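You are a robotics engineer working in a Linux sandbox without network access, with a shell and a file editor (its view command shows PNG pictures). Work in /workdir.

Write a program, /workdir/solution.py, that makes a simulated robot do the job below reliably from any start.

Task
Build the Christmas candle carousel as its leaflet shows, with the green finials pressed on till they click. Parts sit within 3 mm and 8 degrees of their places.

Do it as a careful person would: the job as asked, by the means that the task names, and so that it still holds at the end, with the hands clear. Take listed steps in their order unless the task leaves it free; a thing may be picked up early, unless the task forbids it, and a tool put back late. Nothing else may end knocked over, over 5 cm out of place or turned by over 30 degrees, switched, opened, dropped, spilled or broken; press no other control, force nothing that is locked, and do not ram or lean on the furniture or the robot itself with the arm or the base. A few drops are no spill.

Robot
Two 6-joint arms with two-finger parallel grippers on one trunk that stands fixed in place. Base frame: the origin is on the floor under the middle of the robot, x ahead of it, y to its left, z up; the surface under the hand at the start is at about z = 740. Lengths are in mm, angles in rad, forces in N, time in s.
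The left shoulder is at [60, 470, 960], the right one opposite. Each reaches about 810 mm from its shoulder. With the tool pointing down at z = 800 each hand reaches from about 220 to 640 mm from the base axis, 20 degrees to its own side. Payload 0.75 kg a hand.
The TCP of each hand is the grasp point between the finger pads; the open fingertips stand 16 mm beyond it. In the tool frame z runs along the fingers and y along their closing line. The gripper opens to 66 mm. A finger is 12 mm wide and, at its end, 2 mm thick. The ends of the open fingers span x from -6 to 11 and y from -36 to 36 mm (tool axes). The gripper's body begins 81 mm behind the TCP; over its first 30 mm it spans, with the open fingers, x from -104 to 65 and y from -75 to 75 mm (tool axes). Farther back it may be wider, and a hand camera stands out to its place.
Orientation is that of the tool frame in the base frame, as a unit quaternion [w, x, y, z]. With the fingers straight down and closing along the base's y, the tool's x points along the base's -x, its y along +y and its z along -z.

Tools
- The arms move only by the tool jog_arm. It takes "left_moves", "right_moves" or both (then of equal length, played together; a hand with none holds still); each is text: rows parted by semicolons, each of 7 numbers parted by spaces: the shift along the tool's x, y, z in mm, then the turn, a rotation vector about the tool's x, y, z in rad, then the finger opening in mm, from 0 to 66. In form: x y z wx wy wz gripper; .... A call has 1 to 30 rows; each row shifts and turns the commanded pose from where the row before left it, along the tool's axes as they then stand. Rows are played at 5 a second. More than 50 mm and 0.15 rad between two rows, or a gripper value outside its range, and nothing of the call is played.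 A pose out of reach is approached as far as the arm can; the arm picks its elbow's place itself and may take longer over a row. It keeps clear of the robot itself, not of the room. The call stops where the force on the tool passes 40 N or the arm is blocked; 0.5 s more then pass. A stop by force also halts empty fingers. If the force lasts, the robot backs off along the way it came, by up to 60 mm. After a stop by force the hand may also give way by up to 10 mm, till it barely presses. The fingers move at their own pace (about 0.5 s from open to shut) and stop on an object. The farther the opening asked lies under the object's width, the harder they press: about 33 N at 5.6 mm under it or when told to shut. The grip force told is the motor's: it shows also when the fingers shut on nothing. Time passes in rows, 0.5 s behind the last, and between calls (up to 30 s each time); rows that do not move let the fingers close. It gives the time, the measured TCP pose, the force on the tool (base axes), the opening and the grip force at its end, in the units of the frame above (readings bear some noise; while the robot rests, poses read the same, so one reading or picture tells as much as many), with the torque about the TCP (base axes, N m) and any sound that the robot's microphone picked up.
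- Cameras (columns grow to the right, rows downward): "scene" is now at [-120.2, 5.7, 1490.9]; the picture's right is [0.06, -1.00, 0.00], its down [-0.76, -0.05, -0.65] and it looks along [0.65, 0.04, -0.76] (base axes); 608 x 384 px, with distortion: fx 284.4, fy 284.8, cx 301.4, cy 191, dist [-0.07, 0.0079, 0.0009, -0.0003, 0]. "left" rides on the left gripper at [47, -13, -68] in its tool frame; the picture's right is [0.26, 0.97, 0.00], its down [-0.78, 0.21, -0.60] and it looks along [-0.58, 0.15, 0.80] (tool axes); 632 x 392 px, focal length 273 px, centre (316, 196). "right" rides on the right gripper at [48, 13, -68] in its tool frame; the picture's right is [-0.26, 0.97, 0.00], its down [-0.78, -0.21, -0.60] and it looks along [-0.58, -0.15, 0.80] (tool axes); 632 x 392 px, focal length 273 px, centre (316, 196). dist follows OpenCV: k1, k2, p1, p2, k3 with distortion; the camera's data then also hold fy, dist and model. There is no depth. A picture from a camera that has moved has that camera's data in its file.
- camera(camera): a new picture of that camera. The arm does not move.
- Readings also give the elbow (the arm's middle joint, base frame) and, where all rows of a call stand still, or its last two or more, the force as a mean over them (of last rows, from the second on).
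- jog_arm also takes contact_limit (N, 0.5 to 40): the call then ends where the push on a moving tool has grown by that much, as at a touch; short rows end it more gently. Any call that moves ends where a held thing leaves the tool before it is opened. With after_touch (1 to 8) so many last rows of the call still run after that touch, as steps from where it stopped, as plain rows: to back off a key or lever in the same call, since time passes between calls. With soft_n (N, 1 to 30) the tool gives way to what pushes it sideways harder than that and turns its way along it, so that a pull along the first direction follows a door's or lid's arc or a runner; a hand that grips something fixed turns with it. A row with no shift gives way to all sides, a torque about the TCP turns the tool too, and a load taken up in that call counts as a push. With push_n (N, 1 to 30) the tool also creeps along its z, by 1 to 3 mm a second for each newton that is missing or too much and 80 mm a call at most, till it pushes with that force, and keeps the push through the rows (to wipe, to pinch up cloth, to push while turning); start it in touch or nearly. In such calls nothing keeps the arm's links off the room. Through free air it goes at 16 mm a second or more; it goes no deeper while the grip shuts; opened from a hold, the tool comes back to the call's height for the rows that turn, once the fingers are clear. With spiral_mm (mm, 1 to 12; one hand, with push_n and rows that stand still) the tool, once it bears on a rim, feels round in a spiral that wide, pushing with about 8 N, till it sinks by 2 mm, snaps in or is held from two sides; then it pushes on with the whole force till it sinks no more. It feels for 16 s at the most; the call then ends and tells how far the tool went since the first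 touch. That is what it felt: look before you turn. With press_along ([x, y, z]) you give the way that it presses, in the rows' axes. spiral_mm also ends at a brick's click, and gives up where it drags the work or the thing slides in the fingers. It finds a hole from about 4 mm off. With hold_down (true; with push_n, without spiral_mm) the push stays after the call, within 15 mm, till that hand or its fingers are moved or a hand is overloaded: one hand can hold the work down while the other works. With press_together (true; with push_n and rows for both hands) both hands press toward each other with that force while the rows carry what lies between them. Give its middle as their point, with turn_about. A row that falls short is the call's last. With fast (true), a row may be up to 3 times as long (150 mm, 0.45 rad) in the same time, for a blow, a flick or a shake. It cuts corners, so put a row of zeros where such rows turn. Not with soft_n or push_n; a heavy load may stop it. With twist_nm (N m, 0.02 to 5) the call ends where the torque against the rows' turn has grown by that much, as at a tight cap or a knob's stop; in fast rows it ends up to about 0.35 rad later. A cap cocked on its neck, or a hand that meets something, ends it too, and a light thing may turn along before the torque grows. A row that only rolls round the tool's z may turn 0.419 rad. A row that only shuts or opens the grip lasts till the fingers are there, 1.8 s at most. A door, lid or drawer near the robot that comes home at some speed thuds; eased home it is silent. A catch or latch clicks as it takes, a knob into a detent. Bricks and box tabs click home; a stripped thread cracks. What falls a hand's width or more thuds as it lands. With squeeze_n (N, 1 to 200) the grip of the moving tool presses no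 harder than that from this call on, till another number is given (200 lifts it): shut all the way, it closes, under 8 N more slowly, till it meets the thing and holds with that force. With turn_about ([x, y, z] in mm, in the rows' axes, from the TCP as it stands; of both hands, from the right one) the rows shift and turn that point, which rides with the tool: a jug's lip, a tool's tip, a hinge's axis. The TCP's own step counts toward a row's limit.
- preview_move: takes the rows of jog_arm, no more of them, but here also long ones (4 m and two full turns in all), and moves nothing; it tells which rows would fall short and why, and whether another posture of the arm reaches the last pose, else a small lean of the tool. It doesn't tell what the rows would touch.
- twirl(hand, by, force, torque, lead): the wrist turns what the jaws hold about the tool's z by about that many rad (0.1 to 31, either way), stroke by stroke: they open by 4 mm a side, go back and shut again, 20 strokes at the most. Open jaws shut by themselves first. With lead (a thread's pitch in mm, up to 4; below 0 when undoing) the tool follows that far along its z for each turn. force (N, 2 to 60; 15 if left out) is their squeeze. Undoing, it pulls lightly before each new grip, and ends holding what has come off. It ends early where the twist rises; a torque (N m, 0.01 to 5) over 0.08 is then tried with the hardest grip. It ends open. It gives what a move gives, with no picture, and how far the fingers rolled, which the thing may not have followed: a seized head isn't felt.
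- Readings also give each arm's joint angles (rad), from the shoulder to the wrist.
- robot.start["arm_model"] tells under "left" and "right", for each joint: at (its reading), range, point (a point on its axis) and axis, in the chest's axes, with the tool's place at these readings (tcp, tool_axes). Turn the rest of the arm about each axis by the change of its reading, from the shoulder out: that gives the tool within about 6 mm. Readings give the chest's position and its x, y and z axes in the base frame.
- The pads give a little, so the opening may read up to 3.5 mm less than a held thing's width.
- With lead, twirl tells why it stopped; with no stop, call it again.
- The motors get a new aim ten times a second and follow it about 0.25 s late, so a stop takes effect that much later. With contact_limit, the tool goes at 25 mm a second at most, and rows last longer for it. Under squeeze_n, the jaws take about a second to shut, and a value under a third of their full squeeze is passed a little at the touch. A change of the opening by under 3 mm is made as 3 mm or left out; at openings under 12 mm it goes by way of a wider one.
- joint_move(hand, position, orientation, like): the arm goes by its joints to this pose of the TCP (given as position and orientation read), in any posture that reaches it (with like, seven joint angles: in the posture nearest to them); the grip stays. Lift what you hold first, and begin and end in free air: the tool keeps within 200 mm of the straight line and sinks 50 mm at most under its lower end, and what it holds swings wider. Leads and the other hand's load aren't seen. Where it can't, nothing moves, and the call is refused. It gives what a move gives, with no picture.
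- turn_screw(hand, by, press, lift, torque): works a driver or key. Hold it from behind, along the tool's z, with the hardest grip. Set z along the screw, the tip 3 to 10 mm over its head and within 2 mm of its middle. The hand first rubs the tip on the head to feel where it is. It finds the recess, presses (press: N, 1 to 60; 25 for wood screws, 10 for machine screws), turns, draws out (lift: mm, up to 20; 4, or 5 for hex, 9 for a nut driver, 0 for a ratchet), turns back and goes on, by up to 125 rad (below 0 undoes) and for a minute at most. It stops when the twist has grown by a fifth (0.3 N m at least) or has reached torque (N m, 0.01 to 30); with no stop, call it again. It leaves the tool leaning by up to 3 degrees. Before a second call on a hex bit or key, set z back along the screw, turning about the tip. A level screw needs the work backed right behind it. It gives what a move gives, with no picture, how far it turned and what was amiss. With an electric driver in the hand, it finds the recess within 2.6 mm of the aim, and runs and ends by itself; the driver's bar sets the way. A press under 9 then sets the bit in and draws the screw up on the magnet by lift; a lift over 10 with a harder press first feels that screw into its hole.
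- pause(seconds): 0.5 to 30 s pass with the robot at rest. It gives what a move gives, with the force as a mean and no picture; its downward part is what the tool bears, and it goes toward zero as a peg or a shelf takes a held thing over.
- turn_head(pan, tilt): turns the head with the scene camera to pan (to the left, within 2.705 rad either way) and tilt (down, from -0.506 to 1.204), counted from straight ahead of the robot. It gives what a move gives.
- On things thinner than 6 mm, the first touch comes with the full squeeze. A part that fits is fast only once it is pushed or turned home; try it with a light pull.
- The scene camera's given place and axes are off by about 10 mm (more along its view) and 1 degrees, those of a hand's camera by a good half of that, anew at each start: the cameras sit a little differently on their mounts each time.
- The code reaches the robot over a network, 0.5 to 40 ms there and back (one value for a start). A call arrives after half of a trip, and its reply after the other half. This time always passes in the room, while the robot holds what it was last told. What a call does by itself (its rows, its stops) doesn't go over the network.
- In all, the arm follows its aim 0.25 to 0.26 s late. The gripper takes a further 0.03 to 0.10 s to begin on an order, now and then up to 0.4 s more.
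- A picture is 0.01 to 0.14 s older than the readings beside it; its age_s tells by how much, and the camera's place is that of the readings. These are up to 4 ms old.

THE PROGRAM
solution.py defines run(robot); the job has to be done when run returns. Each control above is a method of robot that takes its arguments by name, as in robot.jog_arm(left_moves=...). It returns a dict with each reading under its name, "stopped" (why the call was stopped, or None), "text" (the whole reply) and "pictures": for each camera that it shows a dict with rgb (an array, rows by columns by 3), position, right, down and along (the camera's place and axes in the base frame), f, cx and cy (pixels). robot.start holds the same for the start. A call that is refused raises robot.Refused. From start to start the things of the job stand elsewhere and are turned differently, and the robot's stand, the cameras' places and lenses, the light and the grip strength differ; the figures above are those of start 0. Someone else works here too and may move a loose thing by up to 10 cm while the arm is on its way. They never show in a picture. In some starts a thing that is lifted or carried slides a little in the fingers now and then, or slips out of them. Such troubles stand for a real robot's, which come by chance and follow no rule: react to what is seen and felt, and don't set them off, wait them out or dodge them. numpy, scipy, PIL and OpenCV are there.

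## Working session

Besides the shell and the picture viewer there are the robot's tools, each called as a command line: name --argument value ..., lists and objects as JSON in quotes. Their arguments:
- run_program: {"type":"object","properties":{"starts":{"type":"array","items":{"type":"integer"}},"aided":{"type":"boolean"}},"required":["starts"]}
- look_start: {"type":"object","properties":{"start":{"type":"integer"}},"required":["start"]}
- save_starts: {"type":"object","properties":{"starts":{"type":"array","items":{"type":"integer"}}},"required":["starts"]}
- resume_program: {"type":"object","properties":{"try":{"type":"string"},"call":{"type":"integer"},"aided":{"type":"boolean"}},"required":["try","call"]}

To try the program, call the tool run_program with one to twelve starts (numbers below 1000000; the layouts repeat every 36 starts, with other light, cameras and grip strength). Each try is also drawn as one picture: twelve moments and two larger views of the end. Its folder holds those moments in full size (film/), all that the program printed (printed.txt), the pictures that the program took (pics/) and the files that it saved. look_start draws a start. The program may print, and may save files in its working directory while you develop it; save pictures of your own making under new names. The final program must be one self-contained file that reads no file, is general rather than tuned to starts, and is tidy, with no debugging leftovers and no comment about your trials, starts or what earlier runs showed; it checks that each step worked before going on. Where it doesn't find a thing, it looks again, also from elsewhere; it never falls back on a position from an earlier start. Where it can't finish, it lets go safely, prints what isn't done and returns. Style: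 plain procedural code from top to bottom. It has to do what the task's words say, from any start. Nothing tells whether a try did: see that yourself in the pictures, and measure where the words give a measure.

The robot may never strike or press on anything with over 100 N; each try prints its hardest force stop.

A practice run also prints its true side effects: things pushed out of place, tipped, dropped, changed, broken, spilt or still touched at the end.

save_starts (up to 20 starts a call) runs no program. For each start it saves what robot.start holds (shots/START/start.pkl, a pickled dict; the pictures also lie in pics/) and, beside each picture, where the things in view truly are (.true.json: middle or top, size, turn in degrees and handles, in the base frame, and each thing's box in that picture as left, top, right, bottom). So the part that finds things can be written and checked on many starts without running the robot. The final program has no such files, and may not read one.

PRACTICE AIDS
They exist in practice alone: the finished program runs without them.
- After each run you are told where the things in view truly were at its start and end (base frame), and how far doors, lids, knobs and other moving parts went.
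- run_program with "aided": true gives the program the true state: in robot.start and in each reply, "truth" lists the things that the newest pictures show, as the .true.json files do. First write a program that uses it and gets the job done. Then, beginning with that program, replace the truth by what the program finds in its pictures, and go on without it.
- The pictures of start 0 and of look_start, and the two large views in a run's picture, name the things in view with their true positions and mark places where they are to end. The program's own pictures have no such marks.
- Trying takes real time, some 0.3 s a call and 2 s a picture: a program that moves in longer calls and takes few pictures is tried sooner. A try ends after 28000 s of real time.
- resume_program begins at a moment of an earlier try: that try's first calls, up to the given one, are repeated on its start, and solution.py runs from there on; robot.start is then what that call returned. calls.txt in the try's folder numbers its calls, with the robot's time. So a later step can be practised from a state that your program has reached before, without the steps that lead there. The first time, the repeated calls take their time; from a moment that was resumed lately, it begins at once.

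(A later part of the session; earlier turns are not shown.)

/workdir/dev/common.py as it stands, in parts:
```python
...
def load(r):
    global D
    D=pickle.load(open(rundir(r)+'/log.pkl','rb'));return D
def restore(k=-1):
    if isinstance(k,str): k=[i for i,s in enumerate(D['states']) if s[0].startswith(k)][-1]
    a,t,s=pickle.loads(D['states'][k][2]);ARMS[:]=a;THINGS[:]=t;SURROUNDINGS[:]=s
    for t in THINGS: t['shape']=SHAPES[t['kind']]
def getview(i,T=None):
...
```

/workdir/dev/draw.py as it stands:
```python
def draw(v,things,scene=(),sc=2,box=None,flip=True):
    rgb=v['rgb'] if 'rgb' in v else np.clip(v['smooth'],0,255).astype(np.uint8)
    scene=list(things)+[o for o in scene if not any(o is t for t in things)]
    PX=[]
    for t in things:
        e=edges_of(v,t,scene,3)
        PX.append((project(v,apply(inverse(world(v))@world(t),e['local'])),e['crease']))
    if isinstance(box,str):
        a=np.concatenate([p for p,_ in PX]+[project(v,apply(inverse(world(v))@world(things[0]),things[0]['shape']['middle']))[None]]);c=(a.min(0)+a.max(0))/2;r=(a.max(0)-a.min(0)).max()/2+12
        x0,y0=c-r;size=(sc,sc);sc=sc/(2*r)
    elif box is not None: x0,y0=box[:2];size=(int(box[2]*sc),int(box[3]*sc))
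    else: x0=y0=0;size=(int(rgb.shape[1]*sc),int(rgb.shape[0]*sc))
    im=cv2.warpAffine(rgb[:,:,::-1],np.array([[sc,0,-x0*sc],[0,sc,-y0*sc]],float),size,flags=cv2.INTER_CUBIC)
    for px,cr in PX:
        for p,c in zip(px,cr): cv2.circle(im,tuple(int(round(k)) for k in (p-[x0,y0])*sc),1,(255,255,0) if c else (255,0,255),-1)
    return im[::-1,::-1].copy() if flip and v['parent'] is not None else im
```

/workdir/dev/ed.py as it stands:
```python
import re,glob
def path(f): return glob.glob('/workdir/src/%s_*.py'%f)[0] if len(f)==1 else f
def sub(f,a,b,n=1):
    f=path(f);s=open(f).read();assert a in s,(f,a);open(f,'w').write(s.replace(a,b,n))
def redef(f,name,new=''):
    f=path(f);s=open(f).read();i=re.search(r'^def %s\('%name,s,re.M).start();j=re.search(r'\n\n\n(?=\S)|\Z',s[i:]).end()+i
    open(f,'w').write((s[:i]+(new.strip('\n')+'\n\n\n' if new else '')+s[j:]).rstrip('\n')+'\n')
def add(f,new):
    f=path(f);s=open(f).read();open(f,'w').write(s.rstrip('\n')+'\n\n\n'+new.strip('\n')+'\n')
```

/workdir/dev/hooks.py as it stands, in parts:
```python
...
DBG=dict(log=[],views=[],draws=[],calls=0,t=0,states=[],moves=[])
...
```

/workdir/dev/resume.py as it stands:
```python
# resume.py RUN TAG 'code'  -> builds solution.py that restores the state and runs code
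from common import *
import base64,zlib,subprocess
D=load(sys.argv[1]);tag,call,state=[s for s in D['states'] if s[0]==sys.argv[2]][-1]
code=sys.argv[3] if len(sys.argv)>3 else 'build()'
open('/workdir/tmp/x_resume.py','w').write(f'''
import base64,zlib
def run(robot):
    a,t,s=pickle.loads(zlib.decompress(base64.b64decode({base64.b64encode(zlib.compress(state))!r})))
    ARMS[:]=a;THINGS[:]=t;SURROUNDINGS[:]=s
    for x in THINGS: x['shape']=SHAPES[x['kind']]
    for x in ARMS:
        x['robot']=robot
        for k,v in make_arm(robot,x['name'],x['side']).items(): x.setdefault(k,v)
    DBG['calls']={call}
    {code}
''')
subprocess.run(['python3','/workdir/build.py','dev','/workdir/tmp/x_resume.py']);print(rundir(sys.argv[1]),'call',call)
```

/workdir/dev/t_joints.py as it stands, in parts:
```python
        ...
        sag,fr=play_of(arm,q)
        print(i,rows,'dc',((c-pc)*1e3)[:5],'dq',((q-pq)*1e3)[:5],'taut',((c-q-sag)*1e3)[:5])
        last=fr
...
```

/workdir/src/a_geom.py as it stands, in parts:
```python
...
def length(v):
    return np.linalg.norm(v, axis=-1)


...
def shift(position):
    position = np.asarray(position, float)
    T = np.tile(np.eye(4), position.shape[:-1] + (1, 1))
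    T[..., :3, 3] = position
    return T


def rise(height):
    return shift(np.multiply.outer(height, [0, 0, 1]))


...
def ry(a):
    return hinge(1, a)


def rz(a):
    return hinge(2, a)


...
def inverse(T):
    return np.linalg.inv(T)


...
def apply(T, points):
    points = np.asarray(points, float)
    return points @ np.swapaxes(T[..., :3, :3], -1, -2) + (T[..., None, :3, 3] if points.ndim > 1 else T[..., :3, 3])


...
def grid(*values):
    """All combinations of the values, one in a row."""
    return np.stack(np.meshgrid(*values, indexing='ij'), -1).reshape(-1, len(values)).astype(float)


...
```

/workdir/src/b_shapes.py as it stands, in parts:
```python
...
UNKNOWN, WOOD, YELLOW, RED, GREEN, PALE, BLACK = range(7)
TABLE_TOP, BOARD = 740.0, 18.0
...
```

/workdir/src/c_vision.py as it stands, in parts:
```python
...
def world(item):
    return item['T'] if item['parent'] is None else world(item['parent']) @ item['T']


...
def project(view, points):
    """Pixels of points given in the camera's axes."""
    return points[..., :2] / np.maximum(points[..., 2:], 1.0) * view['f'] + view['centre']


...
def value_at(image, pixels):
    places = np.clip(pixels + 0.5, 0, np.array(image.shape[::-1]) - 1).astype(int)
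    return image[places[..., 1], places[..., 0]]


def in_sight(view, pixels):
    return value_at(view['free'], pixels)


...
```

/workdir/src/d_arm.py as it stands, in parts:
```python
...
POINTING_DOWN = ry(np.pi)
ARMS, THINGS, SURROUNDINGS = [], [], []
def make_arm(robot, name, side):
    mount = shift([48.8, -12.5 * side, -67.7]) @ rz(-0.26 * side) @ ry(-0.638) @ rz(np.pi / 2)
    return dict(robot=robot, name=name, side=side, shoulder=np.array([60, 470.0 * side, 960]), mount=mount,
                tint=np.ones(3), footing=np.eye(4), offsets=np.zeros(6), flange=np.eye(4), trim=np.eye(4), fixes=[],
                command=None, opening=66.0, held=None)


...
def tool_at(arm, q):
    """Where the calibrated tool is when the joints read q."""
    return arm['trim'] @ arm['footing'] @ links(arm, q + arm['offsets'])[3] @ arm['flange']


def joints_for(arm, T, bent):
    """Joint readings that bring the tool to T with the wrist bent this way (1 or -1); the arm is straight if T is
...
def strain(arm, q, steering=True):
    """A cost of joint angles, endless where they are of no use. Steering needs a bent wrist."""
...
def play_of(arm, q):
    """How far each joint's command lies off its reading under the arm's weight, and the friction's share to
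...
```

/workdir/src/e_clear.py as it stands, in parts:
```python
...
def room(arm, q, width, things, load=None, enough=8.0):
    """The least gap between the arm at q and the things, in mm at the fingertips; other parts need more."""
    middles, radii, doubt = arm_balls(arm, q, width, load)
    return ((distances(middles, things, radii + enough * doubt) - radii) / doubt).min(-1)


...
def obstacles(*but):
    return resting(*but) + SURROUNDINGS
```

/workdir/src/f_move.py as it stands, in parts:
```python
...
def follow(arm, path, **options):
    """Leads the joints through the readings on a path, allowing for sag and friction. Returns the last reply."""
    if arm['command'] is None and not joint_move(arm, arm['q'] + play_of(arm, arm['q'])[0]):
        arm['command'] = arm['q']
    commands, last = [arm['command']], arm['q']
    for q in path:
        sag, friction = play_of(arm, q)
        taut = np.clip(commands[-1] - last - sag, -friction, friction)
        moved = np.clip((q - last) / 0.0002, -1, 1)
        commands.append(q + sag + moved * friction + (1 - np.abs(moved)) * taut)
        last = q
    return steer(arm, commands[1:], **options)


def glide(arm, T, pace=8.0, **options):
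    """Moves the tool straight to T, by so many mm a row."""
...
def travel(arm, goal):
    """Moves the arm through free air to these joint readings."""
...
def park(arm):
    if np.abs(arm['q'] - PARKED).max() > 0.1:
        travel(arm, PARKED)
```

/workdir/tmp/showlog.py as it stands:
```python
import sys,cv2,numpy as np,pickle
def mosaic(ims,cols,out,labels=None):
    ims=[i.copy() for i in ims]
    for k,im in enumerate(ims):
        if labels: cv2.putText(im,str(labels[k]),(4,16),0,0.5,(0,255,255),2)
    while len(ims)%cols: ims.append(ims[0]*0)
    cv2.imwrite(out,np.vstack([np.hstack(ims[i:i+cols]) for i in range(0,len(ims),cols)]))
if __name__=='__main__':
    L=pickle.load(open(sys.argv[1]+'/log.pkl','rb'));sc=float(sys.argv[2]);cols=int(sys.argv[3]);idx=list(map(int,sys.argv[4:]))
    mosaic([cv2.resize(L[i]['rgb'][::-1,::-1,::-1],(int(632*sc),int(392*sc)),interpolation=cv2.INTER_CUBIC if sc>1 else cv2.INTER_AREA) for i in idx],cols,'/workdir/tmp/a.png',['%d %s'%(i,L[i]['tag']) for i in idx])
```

resume_program --try "015_start0" --call 149

```text
start 0: the program ran to its end; ended at 239 s after 59 calls; force stops 0; side effects: none; picture: runs/017_start0/film.png
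truly, at the start (base frame, mm): turned pillar middle [554.0, 435.0, 811.0], turned -87.0 degrees; carousel candle middle [500.0, 432.0, 782.0], turned -87.0 degrees; turned pillar middle [557.0, 381.0, 811.0], turned -87.0 degrees; carousel candle middle [503.0, 378.0, 782.0], turned -87.0 degrees; turned pillar middle [560.0, 327.0, 811.0], turned -87.0 degrees; carousel candle middle [506.0, 324.0, 782.0], turned -87.0 degrees; turned pillar middle [564.0, 273.0, 811.0], turned -87.0 degrees; carousel candle middle [510.0, 270.0, 782.0], turned -87.0 degrees; carol singer middle [464.0, 386.0, 783.0], turned -158.0 degrees; carol singer middle [428.0, 491.0, 749.0], turned 1.0 degrees; carol singer middle [382.0, 279.0, 783.0], turned -100.0 degrees; carousel platform middle [552.0, -131.0, 831.0], turned -95.0 degrees; red top cross middle [380.0, -135.0, 769.0], turned -95.0 degrees; wooden rotor middle [471.0, -308.0, 777.0], turned -90.0 degrees; green finial middle [316.0, 496.0, 748.0], turned 109.0 degrees; green finial middle [380.0, 248.0, 766.0], turned 85.0 degrees
truly, at the end (base frame, mm): turned pillar middle [554.0, 435.0, 811.0], turned -87.0 degrees; carousel candle middle [500.0, 432.0, 782.0], turned -87.0 degrees; turned pillar middle [557.0, 381.0, 811.0], turned -87.0 degrees; carousel candle middle [503.0, 378.0, 782.0], turned -87.0 degrees; turned pillar middle [560.0, 327.0, 811.0], turned -87.0 degrees; carousel candle middle [506.0, 324.0, 782.0], turned -87.0 degrees; turned pillar middle [564.0, 273.0, 811.0], turned -87.0 degrees; carousel candle middle [510.0, 270.0, 782.0], turned -87.0 degrees; carol singer middle [464.0, 386.0, 783.0], turned -158.0 degrees; carol singer middle [428.0, 491.0, 749.0], turned 1.0 degrees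; carol singer middle [382.0, 279.0, 783.0], turned -100.0 degrees; carousel platform middle [552.0, -131.0, 831.0], turned -95.0 degrees; red top cross middle [380.0, -135.0, 769.0], turned -95.0 degrees; wooden rotor middle [471.0, -308.0, 777.0], turned -90.0 degrees; green finial middle [316.0, 496.0, 748.0], turned 109.0 degrees; green finial middle [380.0, 248.0, 766.0], turned 85.0 degrees
[c208 v-1] END calls 208 robot s 239.40 real 33.70 cpu 0.63
```

```bash
cd /workdir && python3 dev/t_joints.py 17_0 right 0 999
```

```text
151 0 dc [952.3 445.0 940.6 -405.5 1295.2] dq [948.5 449.0 956.2 -397.8 1302.2] taut [  3.8  21.7 -10.2  -4.3  -5.0]
152 1 dc [  0.0   0.0   0.0   0.0   0.0] dq [  1.2   3.3  -5.1  -1.9  -0.3] taut [  2.6  18.4  -5.2  -2.3  -4.8]
153 1 dc [  0.0   0.0   0.0   0.0   0.0] dq [  0.0   0.0   0.0   0.0   0.0] taut [  2.6  18.4  -5.2  -2.3  -4.8]
154 1 dc [  0.0   0.0   0.0   0.0   0.0] dq [  0.0   0.0   0.0   0.0   0.0] taut [  2.6  18.4  -5.2  -2.3  -4.8]
155 1 dc [  0.0   0.0   0.0   0.0   0.0] dq [  0.0   0.0   0.0   0.0   0.0] taut [  2.6  18.4  -5.2  -2.3  -4.8]
156 1 dc [  0.0   0.0   0.0   0.0   0.0] dq [  0.0   0.0   0.0   0.0   0.0] taut [  2.6  18.4  -5.2  -2.3  -4.8]
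157 1 dc [  0.0   0.0   0.0   0.0   0.0] dq [  0.0   0.0   0.0   0.0   0.0] taut [  2.6  18.4  -5.2  -2.3  -4.8]
158 1 dc [  0.0   0.0   0.0   0.0   0.0] dq [  0.0   0.0   0.0   0.0   0.0] taut [  2.6  18.4  -5.2  -2.3  -4.8]
159 1 dc [  0.0   0.0   0.0   0.0   0.0] dq [  0.0   0.0   0.0   0.0   0.0] taut [  2.6  18.4  -5.2  -2.3  -4.8]
160 8 dc [  0.0   0.0   0.0   0.0   0.0] dq [  0.0   0.0   0.0   0.0   0.0] taut [  2.6  18.4  -5.2  -2.3  -4.8]
161 8 dc [  0.0   0.0   0.0   0.0   0.0] dq [  0.0   0.0   0.0   0.0   0.0] taut [  2.6  18.4  -5.2  -2.3  -4.8]
162 8 dc [  0.0   0.0   0.0   0.0   0.0] dq [  0.0   0.0   0.0   0.0   0.0] taut [  2.6  18.4  -5.2  -2.3  -4.8]
163 1 dc [  1.0   2.0   1.0   0.0   1.0] dq [  0.8  -0.4   0.1  -0.8  -2.8] taut [  2.9  20.9  -4.2  -1.6  -1.0]
164 1 dc [  1.0   2.0   1.0  -0.0   1.0] dq [  0.3   6.6  -2.7  -0.7   0.5] taut [  3.6  16.3  -0.5  -0.9  -0.5]
165 1 dc [  1.0   2.0   1.0  -0.0   1.0] dq [  1.7   0.3   0.1  -0.1  -0.0] taut [  2.8  18.0   0.4  -0.9   0.5]
166 1 dc [  1.0   2.0   1.0  -0.0   1.0] dq [  0.1  -0.2   1.6   1.0  -1.3] taut [  3.7  20.2  -0.2  -1.9   2.8]
167 1 dc [  1.0   2.0   1.0  -0.0   1.0] dq [  2.9   4.9   0.2  -3.0   4.8] taut [  1.8  17.4   0.6   1.1  -1.0]
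168 1 dc [  1.0   2.0   1.0   0.0   1.0] dq [  1.1   1.4   1.0  -1.5   0.7] taut [  1.6  18.0   0.6   2.6  -0.8]
169 1 dc [  1.0   2.0   1.0  -0.0   1.0] dq [  0.8   0.0   1.0   0.0   0.0] taut [  1.9  20.0   0.6   2.6   0.2]
170 1 dc [  1.0   2.0   1.0   0.0   1.0] dq [  1.2   0.9   0.8  -0.1   0.3] taut [  1.7  21.1   0.8   2.7   0.9]
171 1 dc [  1.0   2.0   1.0  -0.0   1.0] dq [  1.0   0.1   2.5  -0.4  -0.5] taut [  1.6  23.0  -0.7   3.1   2.4]
172 1 dc [  1.0   2.0   1.0   0.0   1.0] dq [  0.3   8.7  -1.0   0.1  10.2] taut [  2.3  16.4   1.3   3.0  -6.9]
173 1 dc [  1.0   2.0   1.0  -0.0   1.0] dq [  1.0   0.3  -0.3  -0.3  -0.5] taut [  2.3  18.1   2.6   3.4  -5.4]
174 1 dc [  1.0   2.0   1.0   0.0   1.0] dq [  1.0  -0.3   1.6   0.4  -2.3] taut [  2.3  20.4   2.0   3.0  -2.1]
175 1 dc [  1.0   2.0   1.0  -0.0   1.0] dq [ -0.2  -0.3   9.2  -0.0  -6.6] taut [  3.5  22.7  -6.2   3.0   5.5]
176 1 dc [  1.0   2.0   1.0   0.0   1.0] dq [  2.3   9.0  -6.6   0.5  14.9] taut [  2.3  15.8   1.4   2.5  -8.4]
177 0 dc [  1.0   2.0   1.0   0.0   1.0] dq [  1.2   0.6   8.3  -0.3 -12.9] taut [  2.0  17.2  -6.0   2.9   5.5]
178 0 dc [  1.0   2.0   1.0   0.0   1.0] dq [  0.1   0.8  -3.3   0.1   8.3] taut [  2.9  18.4  -1.7   2.8  -1.8]
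179 0 dc [  1.0   2.0   1.0  -0.0   1.0] dq [  0.9   0.1  -0.0  -0.4  -0.0] taut [  3.1  20.4  -0.7   3.1  -0.8]
180 0 dc [  1.0   2.0   1.0   0.0   1.0] dq [  0.5  -0.4   1.1   0.0  -2.7] taut [  3.5  22.8  -0.8   3.1   2.9]
181 0 dc [  1.0   2.0   1.0  -0.0   1.0] dq [  0.5   5.9   2.3   3.6   3.8] taut [  4.0  18.9  -2.0  -0.5   0.0]
182 0 dc [  1.0   2.0   1.0   0.0   1.0] dq [  2.0   0.3  -0.7   0.2   1.1] taut [  3.0  20.6  -0.3  -0.7  -0.1]
183 0 dc [  1.0   2.0   1.0   0.0   1.0] dq [  1.1   2.0   0.1   0.4   0.0] taut [  3.0  20.6   0.6  -1.1   0.9]
184 0 dc [  1.0   2.0   1.0  -0.0   1.0] dq [  1.0   0.1   3.5  -0.3  -1.5] taut [  3.0  22.5  -1.9  -0.8   3.4]
185 0 dc [  1.0   2.0   1.0  -0.0   1.0] dq [  1.7   0.5   0.0  -2.1  -0.2] taut [  2.3  24.1  -0.9   1.2   4.6]
186 0 dc [  1.0   2.0   1.0   0.0   1.0] dq [  0.3   7.1   0.0   0.0   6.0] taut [  2.9  19.0   0.1   1.2  -0.4]
187 0 dc [  1.0   2.0   1.0  -0.0   1.0] dq [  0.4   0.5   0.3   0.2  -0.0] taut [  3.5  20.5   0.8   1.0   0.6]
188 0 dc [  1.0   2.0   1.0   0.0   1.0] dq [  0.7   0.0  -0.1   0.2  -0.1] taut [  3.8  22.5   1.9   0.8   1.7]
189 0 dc [  1.0   2.0   1.0  -0.0   1.0] dq [  4.3   0.6   3.0  -2.0   0.7] taut [  0.5  23.9  -0.1   2.9   2.0]
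190 0 dc [  1.0   2.0   1.0  -0.0   1.0] dq [ -0.4  10.6   0.7  -0.3   5.4] taut [  1.9  15.5   0.2   3.2  -2.5]
191 0 dc [  0.0   0.0   0.0   0.0   0.0] dq [ -0.5   0.3  -0.8   2.0   1.0] taut [  2.4  15.1   1.1   1.1  -3.4]
192 0 dc [  0.0   0.0   0.0   0.0   0.0] dq [  0.0   0.0   0.0   0.0   0.0] taut [  2.4  15.1   1.1   1.1  -3.4]
193 0 dc [  0.0   0.0   0.0   0.0   0.0] dq [  0.0   0.0   0.0   0.0   0.0] taut [  2.4  15.1   1.1   1.1  -3.4]
194 0 dc [  0.0   0.0   0.0   0.0   0.0] dq [  0.0   0.0   0.0   0.0   0.0] taut [  2.4  15.1   1.1   1.1  -3.4]
195 0 dc [ -1.0   2.0  -1.0   0.0  -1.0] dq [  0.0   0.0   0.0   0.0   0.0] taut [  1.4  17.1   0.1   1.1  -4.4]
196 0 dc [ -1.0   2.0  -1.0  -0.0  -1.0] dq [  0.0   0.4  -0.4  -0.1   0.5] taut [  0.3  18.7  -0.6   1.2  -5.9]
197 0 dc [ -1.0   2.0  -1.0  -0.0  -1.0] dq [  0.4   2.1  -0.4   0.1  -0.4] taut [ -1.0  18.7  -1.2   1.2  -6.5]
198 0 dc [ -1.0   2.0  -1.0   0.0  -1.0] dq [ -0.6   3.0  -0.3   0.4  -0.3] taut [ -1.4  17.7  -1.9   0.8  -7.2]
199 0 dc [ -1.0   2.0  -1.0   0.0  -1.0] dq [ -0.5   0.9   0.1  -0.1  -0.4] taut [ -1.9  18.9  -3.0   0.9  -7.8]
200 0 dc [ -1.0   2.0  -1.0  -0.0  -1.0] dq [ -0.4  -0.5   0.7  -0.1  -1.1] taut [ -2.5  21.4  -4.7   1.0  -7.8]
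201 0 dc [ -1.0   2.0  -1.0  -0.0  -1.0] dq [ -2.4   3.2  -1.1  -0.0  -1.6] taut [ -1.1  20.2  -4.6   1.0  -7.2]
202 0 dc [ -1.0   2.0  -1.0  -0.0  -1.0] dq [  0.2   4.2  -4.6   0.2  -0.3] taut [ -2.3  18.1  -1.0   0.8  -7.9]
203 0 dc [ -1.0   2.0  -1.0   0.0  -1.0] dq [ -2.3   0.0  -0.3   1.9  -4.3] taut [ -1.0  20.0  -1.7  -1.1  -4.5]
204 0 dc [ -1.0   2.0  -1.0   0.0  -1.0] dq [  0.0   0.0   0.0   0.0   0.0] taut [ -2.0  22.0  -2.7  -1.1  -5.5]
205 0 dc [ -1.0   2.0  -1.0   0.0  -1.0] dq [ -0.8   2.6   0.1  -0.3  -1.1] taut [ -2.2  21.5  -3.8  -0.8  -5.4]
206 0 dc [ -1.0   2.0  -1.0  -0.0  -1.0] dq [ -2.0   1.4  -0.2   0.0  -2.0] taut [ -1.2  22.1  -4.5  -0.8  -4.4]
207 0 dc [ -1.0   2.0  -1.0  -0.0  -1.0] dq [ -0.8   1.4   0.3   0.1  -1.4] taut [ -1.4  22.7  -5.8  -0.9  -4.0]
208 0 dc [ -1.0   2.0  -1.0   0.0  -1.0] dq [ -1.6   3.9  -0.7   0.1  -1.1] taut [ -0.8  20.9  -6.1  -1.0  -3.9]
[  2.3  21.3   4.0   2.1   2.8   1.8]
```

```bash
cd /workdir && sed -i "s/'taut',((c-q-sag)\*1e3)\[:5\])/'taut',((c-q-sag)*1e3)[:5],'err',(links(arm,q)[3]-links(arm,c)[3])[:3,3]@rz(q[0])[:3,:3],'F',arm['force']@rz(q[0])[:3,:3],np.array(r[arm['name']+'_wrist_torque'])@rz(q[0])[:3,:3]*10)/" dev/t_joints.py && python3 dev/t_joints.py 17_0 right 162 999 | sed 's/dc.*taut//'; python3 - <<'EOF'
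import sys;sys.path.insert(0,'dev')
from common import *
D=load('17_0');restore()
for i in (174,175,176):
    n,k,r=D['moves'][i-150];print(r['right_joint angles'],r['right_position'],r['right_orientation'])
print(r['text'][:900])
EOF
```

```text
162 8  [  2.6  18.4  -5.2  -2.3  -4.8] err [ -1.6  -0.6  -9.1] F [-19.0  -1.6  -6.9] [  1.5   1.9  -0.7]
163 1  [  2.9  20.9  -4.2  -1.6  -1.0] err [ -1.1  -0.8  -7.0] F [ -1.7  -0.1   1.6] [  1.2   3.8  -1.4]
164 1  [  3.6  16.3  -0.5  -0.9  -0.5] err [ -0.1  -1.3  -8.1] F [-18.0  -0.7  -7.7] [  0.1  -2.6   1.4]
165 1  [  2.8  18.0   0.4  -0.9   0.5] err [  0.0  -0.9  -6.7] F [  1.1   0.0   3.2] [  0.8   2.4  -0.4]
166 1  [  3.7  20.2  -0.2  -1.9   2.8] err [  0.0  -1.1  -5.6] F [  4.4   0.2   6.4] [ -0.7   3.3  -1.7]
167 1  [  1.8  17.4   0.6   1.1  -1.0] err [ -0.1  -0.6  -7.0] F [-10.6  -1.0  -3.2] [  0.9  -1.7   1.1]
168 1  [  1.6  18.0   0.6   2.6  -0.8] err [ -0.2  -0.8  -6.5] F [-15.4  -0.5  -6.5] [  0.1  -3.3   1.7]
169 1  [  1.9  20.0   0.6   2.6   0.2] err [ -0.3  -0.9  -5.4] F [  4.1   0.1   7.3] [  0.6   3.6  -0.7]
170 1  [  1.7  21.1   0.8   2.7   0.9] err [ -0.3  -0.8  -4.6] F [ -4.9  -1.1   0.7] [  1.0  -1.4   0.2]
171 1  [  1.6  23.0  -0.7   3.1   2.4] err [ -0.4  -0.9  -3.9] F [  4.2  -0.8   6.4] [  1.1   3.5  -1.3]
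172 1  [  2.3  16.4   1.3   3.0  -6.9] err [ -1.2  -1.4  -7.6] F [-21.6  -1.0  -8.9] [ -1.3  -3.4   1.3]
173 1  [  2.3  18.1   2.6   3.4  -5.4] err [ -0.9  -1.4  -6.0] F [ -1.3   0.1   3.0] [ -0.6   3.6  -1.2]
174 1  [  2.3  20.4   2.0   3.0  -2.1] err [ -0.7  -1.3  -4.8] F [  4.7   0.0   6.4] [ -0.2   3.8  -1.3]
175 1  [  3.5  22.7  -6.2   3.0   5.5] err [ -0.7  -1.8  -6.0] F [  6.3   1.3   6.1] [ -0.3   3.4  -2.0]
176 1  [  2.3  15.8   1.4   2.5  -8.4] err [ -1.4  -1.3  -8.1] F [-20.6  -0.4  -8.2] [ -0.8  -3.0   1.2]
177 0  [  2.0  17.2  -6.0   2.9   5.5] err [  0.0  -1.0  -9.0] F [  8.2  -1.0   6.5] [  0.5   3.3  -0.8]
178 0  [  2.9  18.4  -1.7   2.8  -1.8] err [ -1.0  -1.6  -7.3] F [-17.4  -0.2  -6.2] [  0.0  -2.2   0.9]
179 0  [  3.1  20.4  -0.7   3.1  -0.8] err [ -0.9  -1.7  -5.7] F [ -9.0  -0.0  -1.0] [ -1.2  -0.5  -0.3]
180 0  [  3.5  22.8  -0.8   3.1   2.9] err [ -0.5  -1.9  -4.1] F [  3.7  -0.1   5.0] [ -0.4   3.7  -1.3]
181 0  [  4.0  18.9  -2.0  -0.5   0.0] err [ -0.8  -1.6  -7.3] F [-19.4  -0.7  -7.7] [ -0.7  -2.9   0.9]
182 0  [  3.0  20.6  -0.3  -0.7  -0.1] err [ -0.7  -1.0  -5.7] F [  1.4   0.5   4.3] [  1.0   3.8  -0.8]
183 0  [  3.0  20.6   0.6  -1.1   0.9] err [ -0.4  -0.9  -5.3] F [ -8.6  -1.5  -0.5] [  0.8  -1.4   0.8]
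184 0  [  3.0  22.5  -1.9  -0.8   3.4] err [ -0.5  -0.9  -5.0] F [ -4.9  -0.3   1.0] [  1.3  -1.0   0.4]
185 0  [  2.3  24.1  -0.9   1.2   4.6] err [ -0.3  -0.8  -3.5] F [  3.6  -0.5   5.2] [  1.0   1.3   0.0]
186 0  [  2.9  19.0   0.1   1.2  -0.4] err [ -0.6  -1.3  -6.3] F [-14.9  -1.0  -5.8] [ -1.1  -3.3   1.3]
187 0  [  3.5  20.5   0.8   1.0   0.6] err [ -0.5  -1.5  -5.2] F [ -7.7  -0.0  -0.1] [ -0.8   0.2   0.4]
188 0  [  3.8  22.5   1.9   0.8   1.7] err [ -0.4  -1.7  -3.6] F [ -0.1  -0.4   3.9] [ -0.3   3.2  -1.1]
189 0  [  0.5  23.9  -0.1   2.9   2.0] err [ -0.5  -0.2  -3.4] F [  3.2  -0.8   6.3] [  1.6   3.1  -1.2]
190 0  [  1.9  15.5   0.2   3.2  -2.5] err [ -0.7  -1.1  -8.3] F [-20.7  -0.2  -7.8] [ -1.1  -3.2   1.0]
191 0  [  2.4  15.1   1.1   1.1  -3.4] err [ -0.7  -1.0  -8.4] F [-21.7  -1.5  -7.3] [ -1.0  -3.5   1.2]
192 0  [  2.4  15.1   1.1   1.1  -3.4] err [ -0.7  -1.0  -8.4] F [-20.0  -1.4  -7.7] [ -0.8  -3.4   1.1]
193 0  [  2.4  15.1   1.1   1.1  -3.4] err [ -0.7  -1.0  -8.4] F [-21.1  -0.2  -8.2] [ -0.9  -3.6   1.3]
194 0  [  2.4  15.1   1.1   1.1  -3.4] err [ -0.7  -1.0  -8.4] F [-21.7  -0.7  -7.8] [ -1.1  -3.3   1.1]
195 0  [  1.4  17.1   0.1   1.1  -4.4] err [ -1.2  -0.5  -7.7] F [-21.4  -0.5  -8.2] [ -0.8  -3.5   1.1]
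196 0  [  0.3  18.7  -0.6   1.2  -5.9] err [ -1.6   0.1  -7.1] F [-14.0   0.4  -2.7] [ -0.9   0.2  -0.8]
197 0  [ -1.0  18.7  -1.2   1.2  -6.5] err [ -1.7   0.8  -7.4] F [-13.6   0.1  -2.9] [ -0.7   2.9  -1.9]
198 0  [ -1.4  17.7  -1.9   0.8  -7.2] err [ -1.8   1.1  -8.3] F [-18.7   1.4  -6.0] [ -1.0   1.8  -1.1]
199 0  [ -1.9  18.9  -3.0   0.9  -7.8] err [ -2.2   1.4  -8.1] F [-17.7   1.3  -5.0] [ -0.8   3.2  -1.5]
200 0  [ -2.5  21.4  -4.7   1.0  -7.8] err [ -2.6   1.7  -7.3] F [-15.2   1.7  -4.2] [ -0.9   3.5  -1.7]
201 0  [ -1.1  20.2  -4.6   1.0  -7.2] err [ -2.5   0.9  -7.9] F [-21.3  -0.9  -5.9] [ -1.0   2.7  -2.1]
202 0  [ -2.3  18.1  -1.0   0.8  -7.9] err [ -1.8   1.6  -7.9] F [-18.1   0.8  -5.1] [ -1.3   2.8  -1.6]
203 0  [ -1.0  20.0  -1.7  -1.1  -4.5] err [ -1.5   1.3  -7.0] F [-11.6   1.8  -1.6] [ -0.5   3.3  -2.3]
204 0  [ -2.0  22.0  -2.7  -1.1  -5.5] err [ -2.0   1.8  -6.3] F [-11.6   1.4  -1.3] [ -0.6   3.7  -1.9]
205 0  [ -2.2  21.5  -3.8  -0.8  -5.4] err [ -2.0   1.9  -7.0] F [-16.4   1.9  -2.5] [ -0.5   3.4  -1.7]
206 0  [ -1.2  22.1  -4.5  -0.8  -4.4] err [ -2.1   1.3  -6.9] F [-14.0   1.0  -3.2] [ -0.8   3.0  -1.6]
207 0  [ -1.4  22.7  -5.8  -0.9  -4.0] err [ -2.2   1.5  -7.0] F [-13.0   1.6  -2.2] [ -1.0   3.6  -2.2]
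208 0  [ -0.8  20.9  -6.1  -1.0  -3.9] err [ -2.2   1.1  -8.2] F [-18.7   0.3  -5.6] [  0.6   2.8  -0.7]
[  2.3  21.3   4.0   2.1   2.8   1.8]
[0.962, 0.475, 0.0, 0.956, -0.405, 1.311, 0.304] [444.2, -51.9, 1073.0] [0.276, -0.322, 0.905, -0.046]
[0.962, 0.475, 0.0, 0.965, -0.405, 1.304, 0.304] [444.2, -51.9, 1070.2] [0.275, -0.323, 0.904, -0.046]
[0.963, 0.483, 0.0, 0.958, -0.405, 1.319, 0.304] [442.9, -51.9, 1066.5] [0.268, -0.323, 0.906, -0.052]
time: 216.8
left_position: [242.2, 470.0, 1124.2]
left_orientation: [0.146, -0.002, 0.989, -0.001]
left_contact_force: [8.3, -1.1, 6.6]
left_wrist_torque: [0.08, -0.38, 0.07]
left_gripper_width: 66.0
left_grip_force: 0.1
left_joint angles: [-0.002, -0.747, 0.0, 1.995, 0.002, 1.6, 0.002]
left_elbow: [-100.2, 470.0, 1221.0]
right_position: [442.9, -51.9, 1066.5]
right_orientation: [0.268, -0.323, 0.906, -0.052]
right_contact_force: [-11.4, -17.2, -8.2]
right_wrist_torque: [0.2, -0.24, 0.12]
right_gripper_width: 66.0
right_grip_force: 0.0
right_joint angles: [0.963, 0.483, 0.0, 0.958, -0.405, 1.319, 0.304]
right_elbow: [170.0, -312.0, 1198.3]
right joints allow a turn about the tool's z of: [2.618, -3.316]
chest position: [-0.0, 0.1, 959.9]
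chest axes: [[1.0, 0.0, 0.0], [0.0, 1.0, 0.0], [0.0, 0.0, 1.0]]
head pan, tilt: [0.002, 0.85]
```

```bash
cd /workdir && cat > tmp/e2.py <<'EOF'
import sys;sys.path.insert(0,'dev')
from ed import *
sub('f',"""        sag, friction = play_of(arm, q)
        taut""","""        sag, friction = play_of(arm, q)
        sag = sag + arm['bias']
        taut""")
sub('d',"command=None,","command=None, bias=np.zeros(6),")
EOF
python3 tmp/e2.py
cat > tmp/exp.txt <<'EOF'
rng=np.random.default_rng(0);park(ARMS[0]);park(ARMS[1]);out=DBG['exp']=[]
    for arm in ARMS:
        for k in range(12):
            while 1:
                T=shift([rng.uniform(400,540),rng.uniform(-50,120),900])@rz(rng.uniform(-3,3))@ry(rng.uniform(-.8,.2))@POINTING_DOWN
                q=joints_for(arm,T,1)
                if strain(arm,q)<0.7 and room(arm,joints_for(arm,rise(-30)@T,1),66,obstacles())>7: break
            for mode in range(3):
                arm['bias']=np.zeros(6);travel(arm,q);corr=np.zeros(3)
                for j in range(1,6):
                    G=rise(-5*j)@T
                    glide(arm,shift(corr)@G,2.5)
                    miss=(G-tool_at(arm,arm['q']))[:3,3];dq=joints_for(arm,G,1)-arm['q']
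                    out.append((mode,j,miss@rz(q[0])[:3,:3],dq,q))
                    if mode==1: arm['bias']=arm['bias']+0.5*dq
                    if mode==2: corr+=0.5*miss*[1,1,0]
        arm['bias']=np.zeros(6);park(arm)
EOF
python3 dev/resume.py 15_0 platform0 "$(cat tmp/exp.txt)"
```

```text
1740 lines
/workdir/runs/015_start0 call 149
```

resume_program --try "015_start0" --call 149

```text
start 0: the program ran to its end; ended at 733 s after 438 calls; force stops 0; side effects: none; picture: runs/018_start0/film.png
truly, at the start (base frame, mm): turned pillar middle [554.0, 435.0, 811.0], turned -87.0 degrees; carousel candle middle [500.0, 432.0, 782.0], turned -87.0 degrees; turned pillar middle [557.0, 381.0, 811.0], turned -87.0 degrees; carousel candle middle [503.0, 378.0, 782.0], turned -87.0 degrees; turned pillar middle [560.0, 327.0, 811.0], turned -87.0 degrees; carousel candle middle [506.0, 324.0, 782.0], turned -87.0 degrees; turned pillar middle [564.0, 273.0, 811.0], turned -87.0 degrees; carousel candle middle [510.0, 270.0, 782.0], turned -87.0 degrees; carol singer middle [464.0, 386.0, 783.0], turned -158.0 degrees; carol singer middle [428.0, 491.0, 749.0], turned 1.0 degrees; carol singer middle [382.0, 279.0, 783.0], turned -100.0 degrees; carousel platform middle [552.0, -131.0, 831.0], turned -95.0 degrees; red top cross middle [380.0, -135.0, 769.0], turned -95.0 degrees; wooden rotor middle [471.0, -308.0, 777.0], turned -90.0 degrees; green finial middle [316.0, 496.0, 748.0], turned 109.0 degrees; green finial middle [380.0, 248.0, 766.0], turned 85.0 degrees
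truly, at the end (base frame, mm): turned pillar middle [554.0, 435.0, 811.0], turned -87.0 degrees; carousel candle middle [500.0, 432.0, 782.0], turned -87.0 degrees; turned pillar middle [557.0, 381.0, 811.0], turned -87.0 degrees; carousel candle middle [503.0, 378.0, 782.0], turned -87.0 degrees; turned pillar middle [560.0, 327.0, 811.0], turned -87.0 degrees; carousel candle middle [506.0, 324.0, 782.0], turned -87.0 degrees; turned pillar middle [564.0, 273.0, 811.0], turned -87.0 degrees; carousel candle middle [510.0, 270.0, 782.0], turned -87.0 degrees; carol singer middle [464.0, 386.0, 783.0], turned -158.0 degrees; carol singer middle [428.0, 491.0, 749.0], turned 1.0 degrees; carol singer middle [382.0, 279.0, 783.0], turned -100.0 degrees; carousel platform middle [552.0, -131.0, 831.0], turned -95.0 degrees; red top cross middle [380.0, -135.0, 769.0], turned -95.0 degrees; wooden rotor middle [471.0, -308.0, 777.0], turned -90.0 degrees; green finial middle [316.0, 496.0, 748.0], turned 109.0 degrees; green finial middle [380.0, 248.0, 766.0], turned 85.0 degrees
[c587 v-1] END calls 587 robot s 733.10 real 483.67 cpu 2.87
```

```bash
cd /workdir && cat > tmp/an.py <<'EOF'
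import sys;sys.path.insert(0,'dev')
from common import *
D=load(sys.argv[1]);E=D['exp']
for mode in sorted({e[0] for e in E}):
    for j in sorted({e[1] for e in E if e[0]==mode}):
        m=np.array([e[2] for e in E if e[:2]==(mode,j)]);d=np.array([e[3] for e in E if e[:2]==(mode,j)])*1e3
        print(mode,j,len(m),'mean',m.mean(0),'sd',m.std(0),'max lat %.1f'%length(m[:,:2]).max(),d.mean(0).round(1),d.std(0).round(1))
EOF
python3 tmp/an.py 18_0
```

```text
0 1 24 mean [-0.12  0.13 -0.26] sd [0.46 0.35 1.11] max lat 1.4 [-0.  -0.1  1.3  1.1 -0.3 -1.1] [0.9 2.6 3.6 3.1 4.4 3.9]
0 2 24 mean [-0.16  0.12 -0.68] sd [0.44 0.31 1.63] max lat 1.0 [-0.  -0.   2.6  1.  -1.9 -1. ] [0.7 3.  7.7 2.5 6.9 2.8]
0 3 24 mean [-0.23  0.09 -1.02] sd [0.34 0.41 1.07] max lat 1.3 [ 0.1  0.5  2.6  0.6 -2.  -1.2] [0.8 2.1 6.  3.3 5.5 4. ]
0 4 24 mean [-0.24  0.09 -1.03] sd [0.32 0.35 0.91] max lat 1.0 [ 0.1  1.1  1.5  0.4 -1.1 -1. ] [0.7 2.7 4.1 2.9 4.1 3.5]
0 5 24 mean [-0.21 -0.   -0.63] sd [0.26 0.36 0.92] max lat 0.9 [ 0.1  0.6  1.2 -0.1 -0.7 -0.5] [0.7 2.2 4.8 3.1 4.4 3.7]
1 1 24 mean [-0.06 -0.09 -0.45] sd [0.53 0.31 1.07] max lat 1.2 [-0.   0.   1.6 -0.2 -1.6 -0.7] [0.5 2.3 4.3 3.1 4.5 3.5]
1 2 24 mean [-0.15  0.11 -0.36] sd [0.38 0.29 1.02] max lat 0.8 [ 0.2  0.1  0.6  0.6 -0.1 -0.6] [0.5 2.  5.  2.5 4.9 2.5]
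1 3 24 mean [0.   0.14 0.03] sd [0.31 0.44 1.18] max lat 1.0 [ 0.3 -0.8  1.7  0.  -1.8  0.6] [0.6 2.1 3.6 2.6 4.  4.2]
1 4 24 mean [ 0.07  0.08 -0.04] sd [0.59 0.4  1.6 ] max lat 1.5 [ 0.  -0.2  1.  -0.1 -1.4  0.3] [0.6 3.1 5.9 2.5 6.  3.8]
1 5 24 mean [0.1  0.06 0.46] sd [0.54 0.43 1.06] max lat 1.8 [-0.   0.2 -1.9  0.5  1.7 -0.8] [0.6 2.3 4.2 3.4 3.3 3.9]
2 1 24 mean [ 0.09 -0.08 -0.19] sd [0.57 0.4  1.76] max lat 1.4 [-0.1  0.2  0.3 -0.5 -1.   1.1] [0.7 2.1 5.5 2.7 4.7 3.4]
2 2 24 mean [-0.07  0.15 -0.38] sd [0.44 0.4  1.21] max lat 1.2 [ 0.3 -0.4  2.5 -0.4 -2.5  1. ] [0.9 2.8 4.4 3.1 4.4 4.5]
2 3 24 mean [-0.21  0.06 -1.14] sd [0.5  0.3  1.42] max lat 1.4 [ 0.1  0.4  3.4 -0.6 -3.2  1. ] [0.8 4.  8.3 3.2 6.1 5.2]
2 4 24 mean [-0.09 -0.03 -0.5 ] sd [0.49 0.29 1.03] max lat 1.5 [-0.2  0.7  0.9 -0.2 -1.3  1.1] [0.8 3.4 6.6 3.4 5.6 4.9]
2 5 24 mean [ 0.1  -0.01 -0.21] sd [0.41 0.33 0.64] max lat 0.9 [-0.1  0.6  0.2 -0.1 -1.1  1.2] [0.7 2.5 4.7 3.2 4.3 5.1]
```

```bash
cd /workdir && cat > tmp/an.py <<'EOF'
import sys;sys.path.insert(0,'dev')
from common import *
ims=[];lab=[]
for r in ('15_0','14_2','14_14','14_33'):
    D=load(r);call=[s for s in D['states'] if s[0]=='surveyed'][0][1]
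    ids=[i for i,v in enumerate(D['views']) if v['call']<=call][-3:]
    for i in [0]+ids:
        v=getview(i);c=v['colours'];im=v['rgb'].copy()
        for col,paint in ((WOOD,(255,0,255)),(YELLOW,(0,255,255))):
            m=(c>>col)&1;e=cv2.morphologyEx(m,cv2.MORPH_GRADIENT,np.ones((3,3)))>0;im[e]=paint
        ims.append(cv2.resize(im,(380,236),interpolation=cv2.INTER_AREA));lab.append('%s %d'%(r,i))
mosaic(ims,4,'tmp/a.png',lab)
EOF
python3 tmp/an.py
```

```text
Traceback (most recent call last):
  File "/workdir/tmp/an.py", line 5, in <module>
    D=load(r);call=[s for s in D['states'] if s[0]=='surveyed'][0][1]
                   ~~~~~~~~~~~~~~~~~~~~~~~~~~~~~~~~~~~~~~~~~~~~^^^
IndexError: list index out of range
```

View /workdir/tmp/a.png

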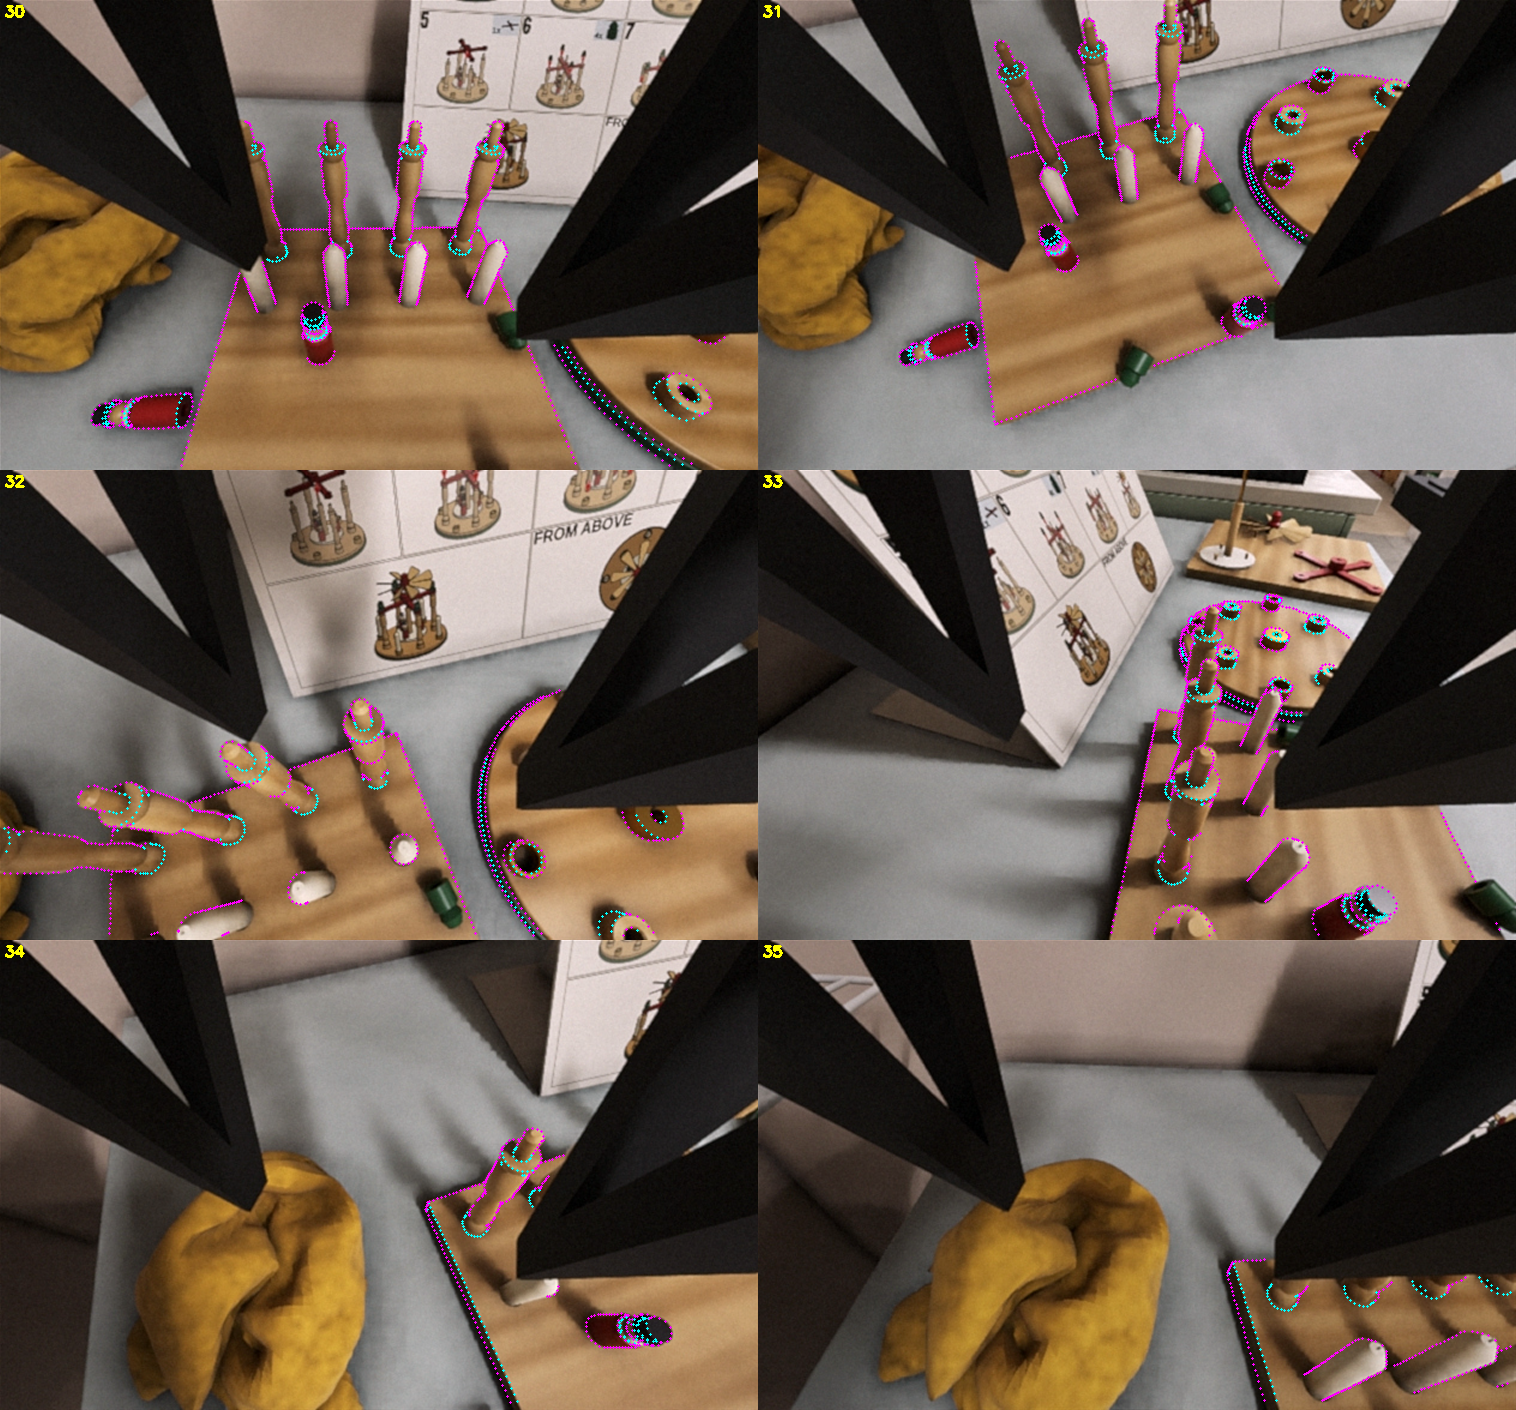

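```bash
cd /workdir && cat > tmp/an.py <<'EOF'
import sys;sys.path.insert(0,'dev')
from common import *
for r in ('15_0','14_2','14_14','14_33','13_2','11_20','11_1' ,'11_23','11_30','11_34','11_17'):
    try: D=load(r)
    except Exception: continue
    out=[]
    for i in [0]+[i for i,v in enumerate(D['views']) if v['arm']=='left'][-8:]:
        v=getview(i);h,s,l=np.moveaxis(cv2.cvtColor(v['smooth']+2,cv2.COLOR_RGB2HSV),-1,0)
        m=cv2.erode(((np.abs(h-43)<7)&(s>.6)).astype(np.uint8),np.ones((15,15)))>0
        if m.sum()>100: out.append('%d:%d h%.0f s%.2f'%(i,m.sum(),np.median(h[m]),np.median(s[m])))
    print(r,out[:5])
D=load('15_0');restore('found')
views=[getview(i) for i in range(30,37)]
cells = grid(range(360, 760, 16), range(440, 860, 16), TABLE_TOP + np.arange(10, 110, 10))
seen, yellow = np.zeros((2, len(cells)))
for view in views:
    mask = (view['colours'] >> YELLOW) & 1
    mask = cv2.morphologyEx(mask, cv2.MORPH_CLOSE, np.ones((15, 15)))
    pixels = project(view, apply(inverse(world(view)), cells))
    seen += in_sight(view, pixels);print(world(view)[:3,3])
    yellow += in_sight(view, pixels) & value_at(cv2.morphologyEx(mask, cv2.MORPH_OPEN, np.ones((11, 11))), pixels)
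H=((yellow >= np.maximum(0.85 * seen, 3))*(cells[:,2]-740)//10).reshape(25,27,10).max(2)
for row in H[::-1,::-1]: print(''.join('.123456789X'[int(h)] for h in row))
EOF
python3 tmp/an.py
```

```text
15_0 ['35:8351 h40 s0.74', '36:6140 h40 s0.73', '37:209 h38 s0.76', '38:759 h39 s0.74']
14_2 []
14_14 []
14_33 []
13_2 []
11_20 ['0:101 h42 s0.74', '7:252 h41 s0.71', '8:8342 h40 s0.75', '10:6011 h42 s0.74', '11:4154 h41 s0.74']
11_23 ['0:182 h43 s0.71', '8:6899 h40 s0.74', '9:1851 h39 s0.75', '10:8910 h42 s0.72', '11:3666 h39 s0.75']
11_30 ['0:572 h44 s0.70', '8:4280 h41 s0.74', '9:2898 h38 s0.76', '10:7256 h43 s0.72', '11:8374 h40 s0.74']
11_34 []
11_17 ['8:9408 h42 s0.72', '10:9447 h44 s0.70', '11:5439 h41 s0.72', '13:1269 h41 s0.70']
[353.73 359.23 968.95]
[345.17 351.94 993.11]
[495.71 281.69 993.56]
[559.28 463.06 967.98]
[486.57 520.78 993.99]
[443.7  549.95 968.42]
[517.53 470.75 967.36]
...........................
...........................
...........................
...........................
...........................
...........................
...........................
.................22........
.............23..164.......
............23351377.......
...........1246665787......
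...........14577X89X8......
...........14689XXXXX......
...........24689XXXXX......
...........24578XXXXX......
...........134679XXX6......
.............244679X.......
...............13566.......
................1233.......
...........................
...........................
...........................
...........................
...........................
...........................
```

```bash
cd /workdir && cat > tmp/an.py <<'EOF'
import sys;sys.path.insert(0,'dev')
from common import *
ims=[]
for s in range(36):
    f=glob.glob(f'shots/{s}/pics/*scene.png')[0];im=cv2.imread(f)[...,::-1]
    ims.append(cv2.resize(im[105:245,90:350],(260,140)))
mosaic(ims,6,'tmp/a.png',[str(s) for s in range(36)])
EOF
python3 tmp/an.py
```

```text
(no output)
```

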